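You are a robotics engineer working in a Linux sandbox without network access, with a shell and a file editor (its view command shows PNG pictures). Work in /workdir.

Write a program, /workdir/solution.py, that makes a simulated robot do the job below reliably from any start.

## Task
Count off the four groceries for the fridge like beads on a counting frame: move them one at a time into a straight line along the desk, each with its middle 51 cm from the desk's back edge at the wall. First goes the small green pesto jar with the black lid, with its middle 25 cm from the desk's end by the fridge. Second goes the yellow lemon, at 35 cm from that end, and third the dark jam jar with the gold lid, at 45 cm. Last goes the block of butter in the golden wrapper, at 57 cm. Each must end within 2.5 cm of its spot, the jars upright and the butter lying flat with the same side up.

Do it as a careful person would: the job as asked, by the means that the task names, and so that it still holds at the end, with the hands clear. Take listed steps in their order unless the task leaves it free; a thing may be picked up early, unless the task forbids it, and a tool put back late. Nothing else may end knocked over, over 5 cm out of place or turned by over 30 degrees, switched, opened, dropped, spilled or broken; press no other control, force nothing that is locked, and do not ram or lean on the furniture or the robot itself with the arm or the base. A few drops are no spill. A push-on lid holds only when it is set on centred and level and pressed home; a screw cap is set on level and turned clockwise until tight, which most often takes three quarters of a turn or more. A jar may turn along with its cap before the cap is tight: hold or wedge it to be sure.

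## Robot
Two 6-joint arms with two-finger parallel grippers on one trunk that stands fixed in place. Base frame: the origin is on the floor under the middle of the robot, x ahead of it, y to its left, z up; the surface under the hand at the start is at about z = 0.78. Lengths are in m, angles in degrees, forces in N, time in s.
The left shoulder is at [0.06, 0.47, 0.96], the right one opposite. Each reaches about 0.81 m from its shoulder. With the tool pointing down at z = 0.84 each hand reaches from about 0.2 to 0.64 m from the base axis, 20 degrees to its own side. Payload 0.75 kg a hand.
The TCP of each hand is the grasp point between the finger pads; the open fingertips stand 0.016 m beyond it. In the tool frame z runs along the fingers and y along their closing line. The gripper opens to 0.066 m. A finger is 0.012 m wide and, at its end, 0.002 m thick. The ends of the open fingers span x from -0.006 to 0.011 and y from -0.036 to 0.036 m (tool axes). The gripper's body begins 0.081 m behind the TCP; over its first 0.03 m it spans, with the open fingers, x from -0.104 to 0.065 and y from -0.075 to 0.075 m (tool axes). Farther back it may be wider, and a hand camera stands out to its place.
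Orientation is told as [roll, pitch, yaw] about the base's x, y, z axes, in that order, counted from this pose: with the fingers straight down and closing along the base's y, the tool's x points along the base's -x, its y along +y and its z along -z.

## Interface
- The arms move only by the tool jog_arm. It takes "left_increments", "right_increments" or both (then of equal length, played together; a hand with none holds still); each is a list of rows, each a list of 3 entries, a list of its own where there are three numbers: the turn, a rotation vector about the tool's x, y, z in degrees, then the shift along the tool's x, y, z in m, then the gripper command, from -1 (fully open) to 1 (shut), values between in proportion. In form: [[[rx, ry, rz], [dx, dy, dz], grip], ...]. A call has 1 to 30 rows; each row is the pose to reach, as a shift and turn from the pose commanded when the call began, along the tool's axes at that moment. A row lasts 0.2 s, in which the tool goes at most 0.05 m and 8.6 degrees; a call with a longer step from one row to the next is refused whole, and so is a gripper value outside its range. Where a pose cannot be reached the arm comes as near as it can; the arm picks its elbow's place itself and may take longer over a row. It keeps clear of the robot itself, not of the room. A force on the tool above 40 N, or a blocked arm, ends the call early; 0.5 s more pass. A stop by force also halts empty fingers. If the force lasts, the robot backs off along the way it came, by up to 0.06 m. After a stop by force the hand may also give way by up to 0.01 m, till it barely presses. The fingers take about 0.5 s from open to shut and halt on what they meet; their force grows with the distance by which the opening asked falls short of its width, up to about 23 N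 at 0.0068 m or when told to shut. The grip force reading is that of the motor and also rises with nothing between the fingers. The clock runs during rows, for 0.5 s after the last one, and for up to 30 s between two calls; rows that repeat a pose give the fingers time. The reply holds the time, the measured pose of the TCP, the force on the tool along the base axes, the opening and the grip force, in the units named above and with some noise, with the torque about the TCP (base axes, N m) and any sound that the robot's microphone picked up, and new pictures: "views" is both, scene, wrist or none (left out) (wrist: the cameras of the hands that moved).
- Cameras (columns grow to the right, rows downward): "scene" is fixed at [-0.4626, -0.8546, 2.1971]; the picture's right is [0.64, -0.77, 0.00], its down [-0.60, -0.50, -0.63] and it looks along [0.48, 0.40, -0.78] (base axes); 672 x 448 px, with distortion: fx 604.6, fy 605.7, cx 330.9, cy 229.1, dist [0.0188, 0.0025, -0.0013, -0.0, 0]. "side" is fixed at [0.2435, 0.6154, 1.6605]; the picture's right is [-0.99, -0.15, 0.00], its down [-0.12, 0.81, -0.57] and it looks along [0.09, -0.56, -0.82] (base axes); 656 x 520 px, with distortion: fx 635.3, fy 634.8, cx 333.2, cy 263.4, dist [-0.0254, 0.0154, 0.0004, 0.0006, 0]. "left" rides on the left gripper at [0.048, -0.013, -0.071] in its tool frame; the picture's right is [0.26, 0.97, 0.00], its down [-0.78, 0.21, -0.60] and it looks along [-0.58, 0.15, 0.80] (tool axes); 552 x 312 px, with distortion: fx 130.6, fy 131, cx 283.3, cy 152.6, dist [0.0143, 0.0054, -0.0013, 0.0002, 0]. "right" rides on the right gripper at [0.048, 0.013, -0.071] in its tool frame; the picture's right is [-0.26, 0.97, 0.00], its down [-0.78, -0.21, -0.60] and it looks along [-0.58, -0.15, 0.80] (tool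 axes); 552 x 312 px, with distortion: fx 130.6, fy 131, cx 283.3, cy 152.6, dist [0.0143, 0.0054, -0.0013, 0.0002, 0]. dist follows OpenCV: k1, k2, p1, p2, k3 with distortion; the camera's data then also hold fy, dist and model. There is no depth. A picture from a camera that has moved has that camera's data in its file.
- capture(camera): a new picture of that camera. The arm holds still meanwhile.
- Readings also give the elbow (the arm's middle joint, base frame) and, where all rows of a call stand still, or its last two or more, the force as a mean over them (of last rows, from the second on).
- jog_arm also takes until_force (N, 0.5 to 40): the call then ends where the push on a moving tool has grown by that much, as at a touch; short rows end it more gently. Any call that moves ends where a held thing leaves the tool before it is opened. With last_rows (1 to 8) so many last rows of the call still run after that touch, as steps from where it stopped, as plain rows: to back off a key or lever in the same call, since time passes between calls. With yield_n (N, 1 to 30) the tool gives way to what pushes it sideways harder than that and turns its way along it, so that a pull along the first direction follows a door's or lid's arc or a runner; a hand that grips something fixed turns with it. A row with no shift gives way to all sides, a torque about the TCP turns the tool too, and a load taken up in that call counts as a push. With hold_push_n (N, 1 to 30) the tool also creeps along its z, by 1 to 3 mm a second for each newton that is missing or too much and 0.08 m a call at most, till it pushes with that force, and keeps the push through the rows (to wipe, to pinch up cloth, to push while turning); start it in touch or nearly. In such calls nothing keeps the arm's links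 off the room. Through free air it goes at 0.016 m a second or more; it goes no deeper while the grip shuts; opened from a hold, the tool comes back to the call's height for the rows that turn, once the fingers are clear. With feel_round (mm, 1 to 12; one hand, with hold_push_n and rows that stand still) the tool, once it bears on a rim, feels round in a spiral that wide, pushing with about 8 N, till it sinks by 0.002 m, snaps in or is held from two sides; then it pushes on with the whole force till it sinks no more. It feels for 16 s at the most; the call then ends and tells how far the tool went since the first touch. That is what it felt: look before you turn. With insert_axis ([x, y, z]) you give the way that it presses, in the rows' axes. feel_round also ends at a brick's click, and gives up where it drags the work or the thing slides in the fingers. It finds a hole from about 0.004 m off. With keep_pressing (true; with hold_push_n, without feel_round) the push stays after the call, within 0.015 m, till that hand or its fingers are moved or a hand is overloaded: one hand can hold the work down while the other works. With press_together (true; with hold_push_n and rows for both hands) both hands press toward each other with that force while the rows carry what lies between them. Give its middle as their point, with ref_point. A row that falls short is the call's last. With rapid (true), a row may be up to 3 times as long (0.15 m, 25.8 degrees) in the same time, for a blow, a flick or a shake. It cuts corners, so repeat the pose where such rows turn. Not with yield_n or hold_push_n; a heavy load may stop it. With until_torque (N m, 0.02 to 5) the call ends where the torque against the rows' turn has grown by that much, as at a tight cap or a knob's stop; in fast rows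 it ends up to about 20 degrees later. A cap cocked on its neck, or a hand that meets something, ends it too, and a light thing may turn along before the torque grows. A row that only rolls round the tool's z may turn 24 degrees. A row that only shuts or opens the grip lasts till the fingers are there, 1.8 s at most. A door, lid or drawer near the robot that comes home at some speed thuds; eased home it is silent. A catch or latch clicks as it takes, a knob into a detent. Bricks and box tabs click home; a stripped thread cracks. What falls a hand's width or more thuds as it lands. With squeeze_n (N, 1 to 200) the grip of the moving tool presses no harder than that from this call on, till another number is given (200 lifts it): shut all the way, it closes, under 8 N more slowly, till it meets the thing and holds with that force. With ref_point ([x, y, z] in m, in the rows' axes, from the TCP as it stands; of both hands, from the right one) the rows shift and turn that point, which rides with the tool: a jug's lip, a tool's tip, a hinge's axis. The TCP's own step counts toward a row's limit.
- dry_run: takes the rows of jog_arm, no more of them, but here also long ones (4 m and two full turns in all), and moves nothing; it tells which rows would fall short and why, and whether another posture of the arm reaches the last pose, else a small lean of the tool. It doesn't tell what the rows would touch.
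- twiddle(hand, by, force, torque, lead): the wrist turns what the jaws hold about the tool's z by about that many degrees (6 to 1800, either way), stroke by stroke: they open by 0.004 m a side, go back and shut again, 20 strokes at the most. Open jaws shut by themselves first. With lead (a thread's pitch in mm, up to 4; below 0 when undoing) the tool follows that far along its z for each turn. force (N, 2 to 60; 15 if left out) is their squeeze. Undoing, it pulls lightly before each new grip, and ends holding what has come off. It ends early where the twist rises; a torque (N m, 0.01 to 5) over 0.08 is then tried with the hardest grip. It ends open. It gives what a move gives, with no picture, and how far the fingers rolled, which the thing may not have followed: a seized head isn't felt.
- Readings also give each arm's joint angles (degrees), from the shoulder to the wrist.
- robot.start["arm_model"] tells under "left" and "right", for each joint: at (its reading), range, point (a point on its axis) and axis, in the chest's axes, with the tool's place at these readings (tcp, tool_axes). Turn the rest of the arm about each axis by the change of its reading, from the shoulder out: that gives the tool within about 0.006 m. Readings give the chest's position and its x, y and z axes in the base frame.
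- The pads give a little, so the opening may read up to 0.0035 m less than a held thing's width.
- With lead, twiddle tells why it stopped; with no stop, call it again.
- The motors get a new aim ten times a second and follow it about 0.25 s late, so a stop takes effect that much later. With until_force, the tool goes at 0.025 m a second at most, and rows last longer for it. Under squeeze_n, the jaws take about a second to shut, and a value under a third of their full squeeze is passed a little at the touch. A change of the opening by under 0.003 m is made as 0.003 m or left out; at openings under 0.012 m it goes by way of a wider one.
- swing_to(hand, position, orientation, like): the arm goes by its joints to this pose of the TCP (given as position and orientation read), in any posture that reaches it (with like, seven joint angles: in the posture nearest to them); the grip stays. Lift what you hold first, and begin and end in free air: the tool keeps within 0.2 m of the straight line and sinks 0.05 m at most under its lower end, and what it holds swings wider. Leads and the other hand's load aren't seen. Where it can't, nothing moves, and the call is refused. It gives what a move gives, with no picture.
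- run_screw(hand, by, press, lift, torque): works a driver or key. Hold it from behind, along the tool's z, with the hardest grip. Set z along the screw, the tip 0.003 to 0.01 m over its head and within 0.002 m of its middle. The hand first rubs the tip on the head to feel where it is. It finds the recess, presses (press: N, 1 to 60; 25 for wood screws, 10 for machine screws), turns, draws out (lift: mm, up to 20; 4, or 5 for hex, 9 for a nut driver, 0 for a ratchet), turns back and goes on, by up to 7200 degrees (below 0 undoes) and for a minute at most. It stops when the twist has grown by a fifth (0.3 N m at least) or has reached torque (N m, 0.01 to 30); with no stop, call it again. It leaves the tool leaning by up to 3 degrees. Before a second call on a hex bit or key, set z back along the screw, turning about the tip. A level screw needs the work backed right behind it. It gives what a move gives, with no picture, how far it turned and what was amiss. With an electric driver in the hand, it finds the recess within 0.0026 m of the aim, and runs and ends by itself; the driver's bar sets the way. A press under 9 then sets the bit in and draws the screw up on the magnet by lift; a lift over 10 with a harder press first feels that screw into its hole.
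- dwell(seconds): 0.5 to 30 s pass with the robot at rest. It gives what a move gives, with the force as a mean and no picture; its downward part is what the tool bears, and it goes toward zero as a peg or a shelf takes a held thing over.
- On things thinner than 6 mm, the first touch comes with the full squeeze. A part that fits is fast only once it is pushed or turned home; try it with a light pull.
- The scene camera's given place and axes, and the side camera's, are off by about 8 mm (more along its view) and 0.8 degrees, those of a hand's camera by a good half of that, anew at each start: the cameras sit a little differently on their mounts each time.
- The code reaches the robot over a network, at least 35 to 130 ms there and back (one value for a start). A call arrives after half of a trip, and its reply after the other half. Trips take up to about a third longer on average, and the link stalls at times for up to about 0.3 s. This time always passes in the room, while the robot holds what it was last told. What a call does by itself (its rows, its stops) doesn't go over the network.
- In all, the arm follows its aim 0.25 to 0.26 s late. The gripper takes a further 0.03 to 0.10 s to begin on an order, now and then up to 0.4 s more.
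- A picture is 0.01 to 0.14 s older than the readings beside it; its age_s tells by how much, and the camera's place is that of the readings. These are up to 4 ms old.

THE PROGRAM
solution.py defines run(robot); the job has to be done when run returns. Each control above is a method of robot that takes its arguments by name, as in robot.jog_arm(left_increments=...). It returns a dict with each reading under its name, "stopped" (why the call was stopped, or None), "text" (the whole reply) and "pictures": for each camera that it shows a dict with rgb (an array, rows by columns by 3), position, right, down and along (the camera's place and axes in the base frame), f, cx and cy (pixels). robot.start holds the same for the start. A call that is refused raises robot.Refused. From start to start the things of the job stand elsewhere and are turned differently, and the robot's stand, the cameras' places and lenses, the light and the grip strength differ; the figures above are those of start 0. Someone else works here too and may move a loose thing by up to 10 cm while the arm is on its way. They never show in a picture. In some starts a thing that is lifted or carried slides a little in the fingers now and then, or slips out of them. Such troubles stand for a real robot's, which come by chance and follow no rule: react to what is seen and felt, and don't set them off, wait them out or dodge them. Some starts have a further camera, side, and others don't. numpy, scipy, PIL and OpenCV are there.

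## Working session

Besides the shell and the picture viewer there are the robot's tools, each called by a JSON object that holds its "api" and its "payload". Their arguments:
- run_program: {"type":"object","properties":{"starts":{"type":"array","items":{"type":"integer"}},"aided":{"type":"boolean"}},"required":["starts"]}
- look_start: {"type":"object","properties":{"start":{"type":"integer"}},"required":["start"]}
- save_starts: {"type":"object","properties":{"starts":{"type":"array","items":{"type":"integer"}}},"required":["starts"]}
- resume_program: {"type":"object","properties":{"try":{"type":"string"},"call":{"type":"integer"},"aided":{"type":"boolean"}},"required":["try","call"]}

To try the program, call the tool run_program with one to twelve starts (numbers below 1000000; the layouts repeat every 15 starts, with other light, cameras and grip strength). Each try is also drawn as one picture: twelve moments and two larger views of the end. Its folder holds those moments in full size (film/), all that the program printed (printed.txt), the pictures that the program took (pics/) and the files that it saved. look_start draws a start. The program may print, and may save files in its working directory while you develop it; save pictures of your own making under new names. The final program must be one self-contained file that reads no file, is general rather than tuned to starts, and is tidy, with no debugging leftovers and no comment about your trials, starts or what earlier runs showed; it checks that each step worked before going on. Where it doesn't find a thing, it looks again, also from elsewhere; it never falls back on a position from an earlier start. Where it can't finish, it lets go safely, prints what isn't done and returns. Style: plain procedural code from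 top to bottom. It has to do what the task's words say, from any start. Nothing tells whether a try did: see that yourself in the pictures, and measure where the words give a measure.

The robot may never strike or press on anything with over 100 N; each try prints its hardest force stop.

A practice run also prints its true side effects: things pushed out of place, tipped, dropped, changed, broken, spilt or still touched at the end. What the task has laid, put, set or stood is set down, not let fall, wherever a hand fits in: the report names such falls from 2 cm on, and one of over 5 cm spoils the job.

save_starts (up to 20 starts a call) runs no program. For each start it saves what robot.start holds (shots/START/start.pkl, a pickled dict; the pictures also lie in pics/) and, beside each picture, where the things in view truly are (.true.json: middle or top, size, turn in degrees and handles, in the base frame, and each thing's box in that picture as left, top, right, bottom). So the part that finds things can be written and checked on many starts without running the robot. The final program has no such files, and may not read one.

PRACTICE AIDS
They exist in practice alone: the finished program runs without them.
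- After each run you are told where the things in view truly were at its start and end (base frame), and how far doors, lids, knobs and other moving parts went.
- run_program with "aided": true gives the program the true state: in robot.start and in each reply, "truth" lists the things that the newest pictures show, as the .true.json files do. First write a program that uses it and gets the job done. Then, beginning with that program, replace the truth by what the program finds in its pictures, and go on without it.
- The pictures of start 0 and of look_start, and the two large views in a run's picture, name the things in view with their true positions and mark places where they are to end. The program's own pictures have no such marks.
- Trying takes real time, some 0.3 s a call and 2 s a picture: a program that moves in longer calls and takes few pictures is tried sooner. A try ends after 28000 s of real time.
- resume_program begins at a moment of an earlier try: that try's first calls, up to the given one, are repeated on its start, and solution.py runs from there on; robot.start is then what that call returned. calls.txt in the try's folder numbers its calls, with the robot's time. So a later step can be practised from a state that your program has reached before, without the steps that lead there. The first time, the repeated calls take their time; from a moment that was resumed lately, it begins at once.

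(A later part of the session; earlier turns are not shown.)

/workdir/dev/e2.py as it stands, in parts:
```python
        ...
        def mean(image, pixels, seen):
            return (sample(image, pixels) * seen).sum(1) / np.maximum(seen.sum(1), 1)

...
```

{"api": "run_program", "payload": {"starts": [13002,14008,15014]}}

```text
start 13002: the program ran to its end; ended at 286 s after 266 calls; force stops 0; side effects: none; picture: runs/016_start13002/film.png
truly, at the start (base frame, m): green pesto jar middle [0.372, 0.163, 0.823], turned -27.0 degrees; desk top fridge end top [0.59, 0.01, 0.78], turned -90.0 degrees; lemon middle [0.307, -0.025, 0.808]; blueberry jam jar middle [0.426, -0.11, 0.831], turned 121.0 degrees; butter pack middle [0.355, -0.293, 0.8], turned 0.0 degrees; lid middle [0.372, 0.163, 0.863], turned -27.0 degrees; lid middle [0.426, -0.11, 0.879], turned 121.0 degrees; wide desk drawer middle [0.452, 0.024, 0.67], slid to 0.0 (shut 0.0, open 0.34)
truly, at the end (base frame, m): green pesto jar middle [0.442, 0.172, 0.823], turned -27.0 degrees; desk top fridge end top [0.59, 0.01, 0.78], turned -90.0 degrees; lemon middle [0.442, 0.073, 0.808]; blueberry jam jar middle [0.442, -0.03, 0.831], turned 121.0 degrees; butter pack middle [0.439, -0.147, 0.8], turned 15.0 degrees; lid middle [0.442, 0.172, 0.863], turned -27.0 degrees; lid middle [0.63, -0.75, 0.978], turned -82.0 degrees; plum drink bottle middle [0.63, -0.75, 0.881], turned -82.0 degrees; top desk drawer middle [0.456, -0.569, 0.672], slid to 0.0 (shut 0.0, open 0.34); short glass middle [0.58, -0.86, 0.816], turned -65.0 degrees
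truly, parts that move: wide desk drawer slides from 0 (shut) to 340 (open) mm: 0 at the start, 0 to 0 on the way, 0 at the end; top desk drawer slides from 0 (shut) to 340 (open) mm: 0 at the start, 0 to 0 on the way, 0 at the end
Done: the pesto jar is 0.2 cm from its spot.
Done: the lemon is 0.1 cm from its spot.
Done: the jam jar is 0.2 cm from its spot.
Done: the butter is 0.2 cm from its spot.

start 14008: the program ran to its end; ended at 376 s after 345 calls; force stops 0; side effects: none; picture: runs/016_start14008/film.png
truly, at the start (base frame, m): green pesto jar middle [0.43, 0.014, 0.823], turned 140.0 degrees; desk top fridge end top [0.59, 0.01, 0.78], turned -90.0 degrees; lemon middle [0.357, -0.122, 0.808]; blueberry jam jar middle [0.62, -0.123, 0.831], turned 64.0 degrees; butter pack middle [0.283, -0.201, 0.8], turned 0.0 degrees; lid middle [0.43, 0.014, 0.863], turned 140.0 degrees; wide desk drawer middle [0.452, 0.024, 0.67], slid to 0.0 (shut 0.0, open 0.34); lid middle [0.62, -0.123, 0.879], turned 64.0 degrees
truly, at the end (base frame, m): green pesto jar middle [0.443, 0.175, 0.823], turned 140.0 degrees; desk top fridge end top [0.59, 0.01, 0.78], turned -90.0 degrees; lemon middle [0.443, 0.072, 0.808]; blueberry jam jar middle [0.436, -0.021, 0.831], turned 105.0 degrees; butter pack middle [0.443, -0.146, 0.8], turned 1.0 degrees; lid middle [0.443, 0.175, 0.863], turned 140.0 degrees; lid middle [0.63, -0.75, 0.978], turned -82.0 degrees; plum drink bottle middle [0.63, -0.75, 0.881], turned -82.0 degrees
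truly, parts that move: wide desk drawer slides from 0 (shut) to 340 (open) mm: 0 at the start, 0 to 0 on the way, 0 at the end; top desk drawer slides from 0 (shut) to 340 (open) mm: 0 at the start, 0 to 0 on the way, 0 at the end
Done: the pesto jar is 0.2 cm from its spot.
Done: the lemon is 0.1 cm from its spot.
Done: the jam jar is 1.0 cm from its spot.
Done: the butter is 0.1 cm from its spot.

start 15014: the program ran to its end; ended at 283 s after 273 calls; force stops 0; side effects: none; picture: runs/016_start15014/film.png
truly, at the start (base frame, m): green pesto jar middle [0.292, 0.063, 0.823], turned 44.0 degrees; desk top fridge end top [0.54, 0.01, 0.78], turned -90.0 degrees; lemon middle [0.282, -0.06, 0.808]; blueberry jam jar middle [0.484, -0.162, 0.831], turned 69.0 degrees; butter pack middle [0.249, -0.32, 0.8], turned 0.0 degrees; lid middle [0.292, 0.063, 0.863], turned 44.0 degrees; lid middle [0.484, -0.162, 0.879], turned 69.0 degrees; wide desk drawer middle [0.402, 0.024, 0.67], slid to 0.0 (shut 0.0, open 0.34)
truly, at the end (base frame, m): green pesto jar middle [0.395, 0.176, 0.823], turned 59.0 degrees; desk top fridge end top [0.54, 0.01, 0.78], turned -90.0 degrees; lemon middle [0.397, 0.076, 0.808]; blueberry jam jar middle [0.391, -0.027, 0.831], turned 70.0 degrees; butter pack middle [0.394, -0.145, 0.8], turned 44.0 degrees; lid middle [0.395, 0.176, 0.863], turned 59.0 degrees; lid middle [0.58, -0.75, 0.978], turned -82.0 degrees; plum drink bottle middle [0.58, -0.75, 0.881], turned -82.0 degrees; short glass middle [0.53, -0.86, 0.816], turned -65.0 degrees; top desk drawer middle [0.406, -0.569, 0.672], slid to 0.0 (shut 0.0, open 0.34)
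truly, parts that move: wide desk drawer slides from 0 (shut) to 340 (open) mm: 0 at the start, 0 to 0 on the way, 0 at the end; top desk drawer slides from 0 (shut) to 340 (open) mm: 0 at the start, 0 to 0 on the way, 0 at the end
Done: the pesto jar is 0.3 cm from its spot.
Done: the lemon is 0.4 cm from its spot.
Done: the jam jar is 0.4 cm from its spot.
Done: the butter is 0.3 cm from its spot.
```

```bash
cd /workdir; head -20 runs/015_start5014/calls.txt | cut -c1-250; for d in runs/015_start*; do echo == $d $(grep -c squeeze $d/calls.txt) ; done; python3 -c "
for s in [1005, 2011, 3002, 4008, 5014, 6005, 7011, 8002, 9008, 10014, 11005, 12011,13002,14008,15014]: print(s, s%15)"
```

```text
1 2.1 s jog_arm
2 4.1 s jog_arm
3 4.1 s capture
4 4.2 s capture
5 4.3 s capture
6 4.4 s capture
7 7.0 s jog_arm
8 9.4 s jog_arm
9 9.4 s capture
10 9.5 s capture
11 9.6 s capture
12 9.7 s capture
13 12.9 s jog_arm
14 17.3 s jog_arm
15 17.4 s capture
16 17.4 s capture
17 17.5 s capture
18 17.6 s capture
19 27.0 s jog_arm
20 27.1 s capture
== runs/015_start10014 0
== runs/015_start1005 0
== runs/015_start11005 0
== runs/015_start12011 0
== runs/015_start2011 0
== runs/015_start3002 0
== runs/015_start4008 0
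== runs/015_start5014 0
== runs/015_start6005 0
== runs/015_start7011 0
== runs/015_start8002 0
== runs/015_start9008 0
1005 0
2011 1
3002 2
4008 3
5014 4
6005 5
7011 6
8002 7
9008 8
10014 9
11005 10
12011 11
13002 12
14008 13
15014 14
```

```bash
cd /workdir; for d in runs/015_start* runs/016_start*; do echo "$d scene pics: $(ls $d/pics | grep scene | grep -v json | tr '\n' ' ')"; done; ls runs/016_start14008/pics | head -80; ls runs/016_start14008/film
```

```text
runs/015_start10014 scene pics: 000_scene.png 005_scene.png 012_scene.png 019_scene.png 085_scene.png 162_scene.png 227_scene.png 295_scene.png 
runs/015_start1005 scene pics: 000_scene.png 005_scene.png 013_scene.png 020_scene.png 086_scene.png 168_scene.png 250_scene.png 316_scene.png 
runs/015_start11005 scene pics: 000_scene.png 005_scene.png 012_scene.png 019_scene.png 094_scene.png 176_scene.png 253_scene.png 319_scene.png 
runs/015_start12011 scene pics: 000_scene.png 005_scene.png 012_scene.png 019_scene.png 094_scene.png 168_scene.png 238_scene.png 295_scene.png 
runs/015_start2011 scene pics: 000_scene.png 005_scene.png 012_scene.png 019_scene.png 083_scene.png 173_scene.png 239_scene.png 300_scene.png 
runs/015_start3002 scene pics: 000_scene.png 005_scene.png 012_scene.png 019_scene.png 093_scene.png 177_scene.png 238_scene.png 300_scene.png 
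runs/015_start4008 scene pics: 000_scene.png 005_scene.png 012_scene.png 019_scene.png 089_scene.png 165_scene.png 231_scene.png 294_scene.png 
runs/015_start5014 scene pics: 000_scene.png 005_scene.png 012_scene.png 019_scene.png 088_scene.png 171_scene.png 210_scene.png 267_scene.png 341_scene.png 
runs/015_start6005 scene pics: 000_scene.png 005_scene.png 012_scene.png 019_scene.png 091_scene.png 180_scene.png 244_scene.png 311_scene.png 
runs/015_start7011 scene pics: 000_scene.png 005_scene.png 012_scene.png 019_scene.png 087_scene.png 171_scene.png 233_scene.png 251_scene.png 325_scene.png 
runs/015_start8002 scene pics: 000_scene.png 005_scene.png 012_scene.png 019_scene.png 077_scene.png 150_scene.png 214_scene.png 281_scene.png 
runs/015_start9008 scene pics: 000_scene.png 004_scene.png 011_scene.png 018_scene.png 080_scene.png 152_scene.png 238_scene.png 302_scene.png 
runs/016_start13002 scene pics: 000_scene.png 005_scene.png 012_scene.png 019_scene.png 078_scene.png 154_scene.png 215_scene.png 232_scene.png 298_scene.png 
runs/016_start14008 scene pics: 000_scene.png 005_scene.png 012_scene.png 019_scene.png 089_scene.png 175_scene.png 223_scene.png 308_scene.png 382_scene.png 
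runs/016_start15014 scene pics: 000_scene.png 005_scene.png 012_scene.png 019_scene.png 087_scene.png 168_scene.png 237_scene.png 305_scene.png 
000_left.json
000_left.png
000_right.json
000_right.png
000_scene.json
000_scene.png
000_side.json
000_side.png
003_left.json
003_left.png
004_right.json
004_right.png
005_scene.json
005_scene.png
006_side.json
006_side.png
010_left.json
010_left.png
011_right.json
011_right.png
012_scene.json
012_scene.png
013_side.json
013_side.png
017_left.json
017_left.png
018_right.json
018_right.png
019_scene.json
019_scene.png
020_side.json
020_side.png
023_left.json
023_left.png
025_left.json
025_left.png
027_left.json
027_left.png
029_left.json
029_left.png
087_left.json
087_left.png
089_scene.json
089_scene.png
090_side.json
090_side.png
094_left.json
094_left.png
096_left.json
096_left.png
098_left.json
098_left.png
100_left.json
100_left.png
172_left.json
172_left.png
175_scene.json
175_scene.png
176_side.json
176_side.png
179_right.json
179_right.png
181_right.json
181_right.png
183_right.json
183_right.png
186_right.json
186_right.png
220_right.json
220_right.png
223_scene.json
223_scene.png
224_side.json
224_side.png
226_right.json
226_right.png
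228_right.json
228_right.png
230_right.json
230_right.png
00_0s.png
01_18s.png
02_44s.png
03_65s.png
04_86s.png
05_109s.png
06_144s.png
07_177s.png
08_218s.png
09_271s.png
10_337s.png
11_376s.png
```

View /workdir/runs/016_start14008/film.png

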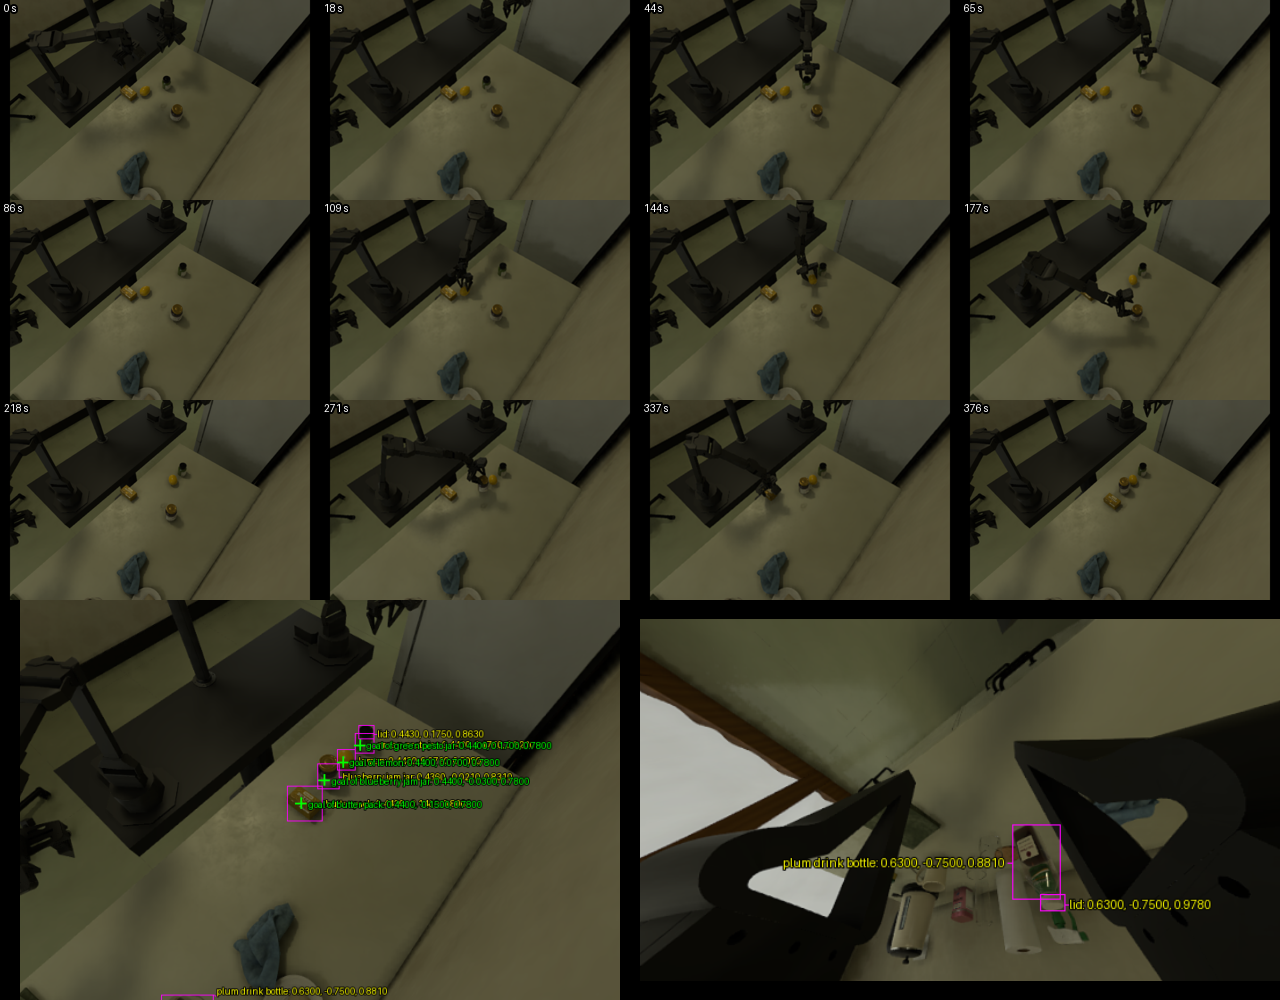

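```bash
cd /workdir; cat > /tmp/mont.py <<'E'
import cv2, numpy as np, glob, os
sets={'015_start5014':(171,210),'015_start7011':(233,251),'016_start13002':(215,232),'016_start14008':(175,223)}
rows=[]
for r,(a,b) in sets.items():
    fs=sorted(glob.glob(f'runs/{r}/pics/*.png'))
    sel=[f for f in fs if a<=int(os.path.basename(f)[:3])<=b+1]
    print(r,[os.path.basename(f) for f in sel])
    hand=[f for f in sel if 'left' in f or 'right' in f]
    pick=[f'runs/{r}/pics/{a:03d}_scene.png',hand[0],hand[-2],hand[-1],f'runs/{r}/pics/{b:03d}_scene.png']
    ims=[]
    for f in pick:
        im=cv2.imread(f)
        h,w=im.shape[:2]
        if 'scene' not in f: im=im[:, w//2-160:w//2+160]
        im=cv2.resize(im,(400,290))
        im=np.clip(im.astype(float)*min(2.5,130/im.mean()),0,255).astype(np.uint8)
        cv2.putText(im,r[9:]+' '+os.path.basename(f),(4,16),0,0.5,(0,0,255),1)
        ims.append(im)
    rows.append(np.hstack(ims))
cv2.imwrite('/tmp/retries.png',np.vstack(rows))
E
python3 /tmp/mont.py; sed -n 150,192p runs/015_start5014/calls.txt | tr '\n' ';'; echo; sed -n 155,205p runs/016_start14008/calls.txt | tr '\n' ';'; echo; cat runs/016_start14008/pics/220_right.json
```

```text
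015_start5014 ['171_scene.png', '172_side.png', '174_right.png', '176_right.png', '178_right.png', '181_right.png', '207_right.png', '210_scene.png', '211_side.png']
015_start7011 ['233_scene.png', '234_side.png', '237_right.png', '239_right.png', '248_right.png', '251_scene.png', '252_side.png']
016_start13002 ['215_scene.png', '216_side.png', '219_right.png', '221_right.png', '229_right.png', '232_scene.png', '233_side.png']
016_start14008 ['175_scene.png', '176_side.png', '179_right.png', '181_right.png', '183_right.png', '186_right.png', '220_right.png', '223_scene.png', '224_side.png']
150 159.2 s jog_arm;151 159.3 s capture;152 160.6 s jog_arm;153 160.7 s capture;154 161.8 s jog_arm;155 161.8 s capture;156 162.9 s jog_arm;157 163.0 s capture;158 164.1 s jog_arm;159 165.0 s jog_arm;160 166.0 s jog_arm;161 167.0 s jog_arm;162 167.9 s jog_arm;163 168.9 s jog_arm;164 169.8 s jog_arm;165 171.4 s jog_arm;166 172.4 s jog_arm;167 173.3 s jog_arm;168 174.3 s jog_arm;169 175.3 s jog_arm;170 176.2 s jog_arm;171 177.2 s jog_arm;172 179.1 s jog_arm;173 180.5 s jog_arm;174 182.2 s jog_arm;175 183.2 s jog_arm;176 184.2 s jog_arm;177 185.1 s jog_arm;178 186.1 s jog_arm;179 187.1 s jog_arm;180 188.0 s jog_arm;181 188.1 s capture;182 192.1 s jog_arm;183 192.1 s capture;184 192.2 s capture;185 196.8 s jog_arm;186 196.8 s capture;187 198.1 s jog_arm;188 198.2 s capture;189 199.2 s jog_arm;190 199.3 s capture;191 200.3 s jog_arm;192 200.4 s capture;
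155 174.2 s capture;156 175.3 s jog_arm;157 175.4 s capture;158 176.6 s jog_arm;159 176.7 s capture;160 177.8 s jog_arm;161 178.0 s capture;162 179.1 s jog_arm;163 180.2 s jog_arm;164 181.2 s jog_arm;165 182.2 s jog_arm;166 183.2 s jog_arm;167 184.3 s jog_arm;168 185.3 s jog_arm;169 186.4 s jog_arm;170 187.5 s jog_arm;171 188.5 s jog_arm;172 189.6 s jog_arm;173 191.5 s jog_arm;174 192.5 s jog_arm;175 193.5 s jog_arm;176 194.6 s jog_arm;177 195.6 s jog_arm;178 196.6 s jog_arm;179 198.0 s jog_arm;180 199.2 s jog_arm;181 200.4 s jog_arm;182 202.2 s jog_arm;183 203.7 s jog_arm;184 205.5 s jog_arm;185 206.5 s jog_arm;186 207.6 s jog_arm;187 208.6 s jog_arm;188 209.6 s jog_arm;189 210.7 s jog_arm;190 211.7 s jog_arm;191 212.7 s jog_arm;192 212.8 s capture;193 213.9 s jog_arm;194 218.3 s jog_arm;195 218.5 s capture;196 218.6 s capture;197 223.7 s jog_arm;198 223.8 s capture;199 225.2 s jog_arm;200 225.3 s capture;201 226.5 s jog_arm;202 226.6 s capture;203 227.8 s jog_arm;204 227.9 s capture;205 229.0 s jog_arm;
{"position": [0.5466, -0.2678, 0.9461], "right": [-0.8727, 0.4036, 0.2751], "down": [0.2667, -0.0781, 0.9606], "along": [0.4091, 0.9116, -0.0395], "f": 130.6, "cx": 283.3, "cy": 152.6, "fy": 131.0, "dist": [0.0143, 0.0054, -0.0013, 0.0002, 0], "model": "radial", "age_s": 0.053}
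```

View /tmp/retries.png

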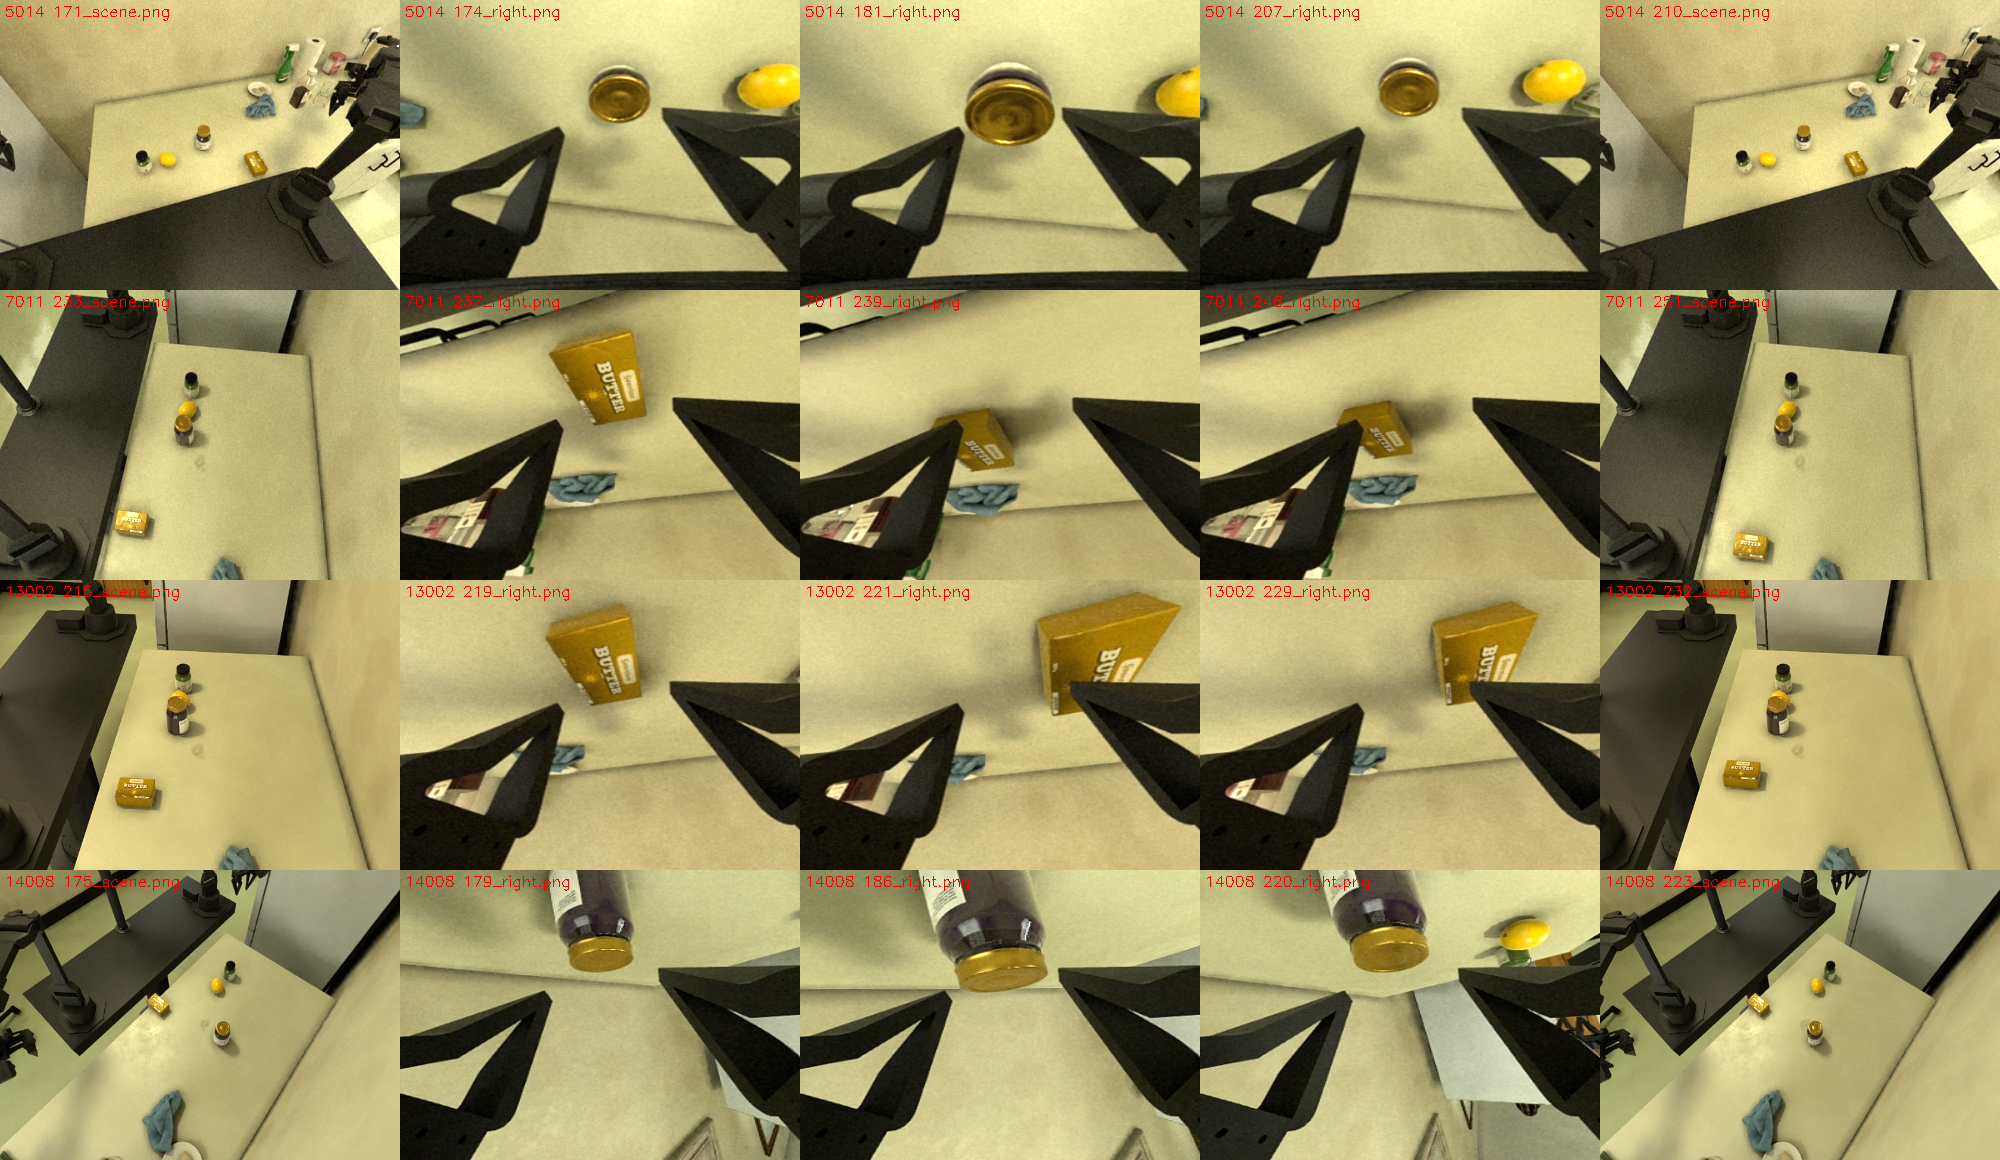

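```bash
cd /workdir; cmp solution.py dev/final_v1.py && cat > solution.py <<'E'
def run(robot):
    s = robot.start
    print({k: s.get(k) for k in ("t", "stopped", "right_position", "right_grip_width", "right_finger_force", "right_wrist_force")})
    print(s["text"][:900])
E
```

```text
(no output)
```

{"api": "resume_program", "payload": {"try": "015_start5014", "call": 172}}

```text
start 5014: the program ran to its end; ended at 179 s after 0 calls; force stops 0; side effects: none; picture: runs/017_start5014/film.png
truly, at the start (base frame, m): green pesto jar middle [0.299, -0.079, 0.823], turned -83.0 degrees; desk top fridge end top [0.54, -0.09, 0.78], turned -90.0 degrees; lemon middle [0.219, -0.148, 0.808]; blueberry jam jar middle [0.442, -0.218, 0.831], turned -130.0 degrees; butter pack middle [0.268, -0.416, 0.8], turned 0.0 degrees; lid middle [0.299, -0.079, 0.863], turned -83.0 degrees; lid middle [0.442, -0.218, 0.879], turned -131.0 degrees; wide desk drawer middle [0.402, -0.076, 0.67], slid to 0.0 (shut 0.0, open 0.34); blue rag middle [0.593, -0.621, 0.804], its own corners [[0.584, -0.584, 0.783], [0.534, -0.686, 0.783], [0.665, -0.665, 0.786], [0.567, -0.512, 0.783]], 31% lying open; top desk drawer middle [0.406, -0.669, 0.672], slid to 0.0 (shut 0.0, open 0.34); lid middle [0.58, -0.85, 0.978], turned -82.0 degrees
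truly, at the end (base frame, m): green pesto jar middle [0.394, 0.073, 0.823], turned -83.0 degrees; desk top fridge end top [0.54, -0.09, 0.78], turned -90.0 degrees; lemon middle [0.392, -0.032, 0.808]; blueberry jam jar middle [0.442, -0.219, 0.831], turned -128.0 degrees; butter pack middle [0.268, -0.416, 0.8], turned 0.0 degrees; lid middle [0.442, -0.219, 0.879], turned -128.0 degrees; wide desk drawer middle [0.402, -0.076, 0.67], slid to 0.0 (shut 0.0, open 0.34); lid middle [0.394, 0.073, 0.863], turned -83.0 degrees; blue rag middle [0.593, -0.621, 0.804], its own corners [[0.584, -0.584, 0.783], [0.534, -0.686, 0.783], [0.665, -0.665, 0.786], [0.567, -0.512, 0.783]], 31% lying open
truly, parts that move: wide desk drawer slides from 0 (shut) to 340 (open) mm: 0 at the start, 0 to 0 on the way, 0 at the end; top desk drawer slides from 0 (shut) to 340 (open) mm: 0 at the start, 0 to 0 on the way, 0 at the end
{'t': 179.1, 'stopped': 'stopped in row 2 (right hand): the held thing left the tool; the commanded pose is now the measured one', 'right_position': [0.4459, -0.2078, 0.9199], 'right_grip_width': 0.0, 'right_finger_force': 17.9, 'right_wrist_force': [0.8, 0.6, 0.8]}
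t: 179.1
left_position: [0.2972, 0.4243, 1.0637]
left_orientation: [-2.1, 1.0, -6.2]
left_wrist_force: [0.9, 0.4, 0.3]
left_ft_torque: [0.01, -0.02, 0.0]
left_grip_width: 0.0661
left_finger_force: 0.1
left_joint angles: [9.1, -21.7, 0.0, 111.2, 2.1, 91.4, 2.9]
left_elbow: [0.005, 0.479, 1.261]
right_position: [0.4459, -0.2078, 0.9199]
right_orientation: [-1.3, -4.5, 28.8]
right_wrist_force: [0.8, 0.6, 0.8]
right_ft_torque: [-0.05, 0.15, -0.02]
right_grip_width: 0.0
right_finger_force: 17.9
right_joint angles: [35.0, 22.0, 0.0, 86.8, -1.9, 66.9, 6.8]
right_elbow: [0.1968, -0.374, 1.216]
right joints allow a turn about the tool's z of: [160.0, -180.0]
chest position: [-0.0001, -0.0, 0.96]
chest axes: [[1.0, 0.0, 0.0], [0.0, 1.0, 0.0], [0.0, 0.0, 1.0]]
head pan, tilt: [-15.7, 50.2]
stopped in row 2 (right hand): the held thing left the tool; the commanded pose is now the measured one
```

{"api": "resume_program", "payload": {"try": "016_start14008", "call": 182}}

```text
start 14008: the program ran to its end; ended at 202 s after 0 calls; force stops 0; side effects: none; picture: runs/018_start14008/film.png
truly, at the start (base frame, m): green pesto jar middle [0.43, 0.014, 0.823], turned 140.0 degrees; desk top fridge end top [0.59, 0.01, 0.78], turned -90.0 degrees; lemon middle [0.357, -0.122, 0.808]; blueberry jam jar middle [0.62, -0.123, 0.831], turned 64.0 degrees; butter pack middle [0.283, -0.201, 0.8], turned 0.0 degrees; lid middle [0.43, 0.014, 0.863], turned 140.0 degrees; wide desk drawer middle [0.452, 0.024, 0.67], slid to 0.0 (shut 0.0, open 0.34); lid middle [0.62, -0.123, 0.879], turned 64.0 degrees
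truly, at the end (base frame, m): green pesto jar middle [0.443, 0.175, 0.823], turned 140.0 degrees; desk top fridge end top [0.59, 0.01, 0.78], turned -90.0 degrees; lemon middle [0.443, 0.072, 0.808]; blueberry jam jar middle [0.593, -0.144, 0.831], turned 93.0 degrees; butter pack middle [0.283, -0.201, 0.8], turned 0.0 degrees; lid middle [0.593, -0.144, 0.879], turned 93.0 degrees; wide desk drawer middle [0.452, 0.024, 0.67], slid to 0.0 (shut 0.0, open 0.34); lid middle [0.443, 0.175, 0.863], turned 140.0 degrees; blue rag middle [0.643, -0.521, 0.804], its own corners [[0.634, -0.484, 0.783], [0.584, -0.586, 0.783], [0.715, -0.565, 0.786], [0.617, -0.413, 0.783]], 31% lying open
truly, parts that move: wide desk drawer slides from 0 (shut) to 340 (open) mm: 0 at the start, 0 to 0 on the way, 0 at the end
{'t': 202.2, 'stopped': 'stopped in row 3 (right hand): the held thing left the tool; the commanded pose is now the measured one', 'right_position': [0.5904, -0.1534, 0.9117], 'right_grip_width': 0.0, 'right_finger_force': 16.0, 'right_wrist_force': [-7.8, -2.9, -0.4]}
t: 202.2
left_position: [0.3017, 0.4193, 1.0601]
left_orientation: [-1.0, -1.0, -10.5]
left_wrist_force: [1.3, 2.6, 1.0]
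left_ft_torque: [-0.11, 0.11, -0.03]
left_grip_width: 0.0661
left_finger_force: 0.0
left_joint angles: [11.0, -21.9, 0.0, 112.0, 1.0, 88.9, 0.5]
left_elbow: [0.004, 0.4811, 1.2609]
right_position: [0.5904, -0.1534, 0.9117]
right_orientation: [6.8, -52.4, 69.0]
right_wrist_force: [-7.8, -2.9, -0.4]
right_ft_torque: [0.05, -0.07, -0.24]
right_grip_width: 0.0
right_finger_force: 16.0
right_joint angles: [18.0, 41.6, 0.0, 70.3, 59.0, 53.2, -85.7]
right_elbow: [0.2918, -0.3949, 1.1451]
right joints allow a turn about the tool's z of: [260.0, -90.0]
chest position: [0.0002, -0.0, 0.9601]
chest axes: [[1.0, 0.0, 0.0], [0.0, 1.0, 0.0], [0.0, 0.0, 1.0]]
stopped in row 3 (right hand): the held thing left the tool; the commanded pose is now the measured one
```

```bash
cd /workdir; cp dev/final_v1.py solution.py; cmp solution.py runs/016_start14008/solution.py && echo restored
```

```text
restored
```

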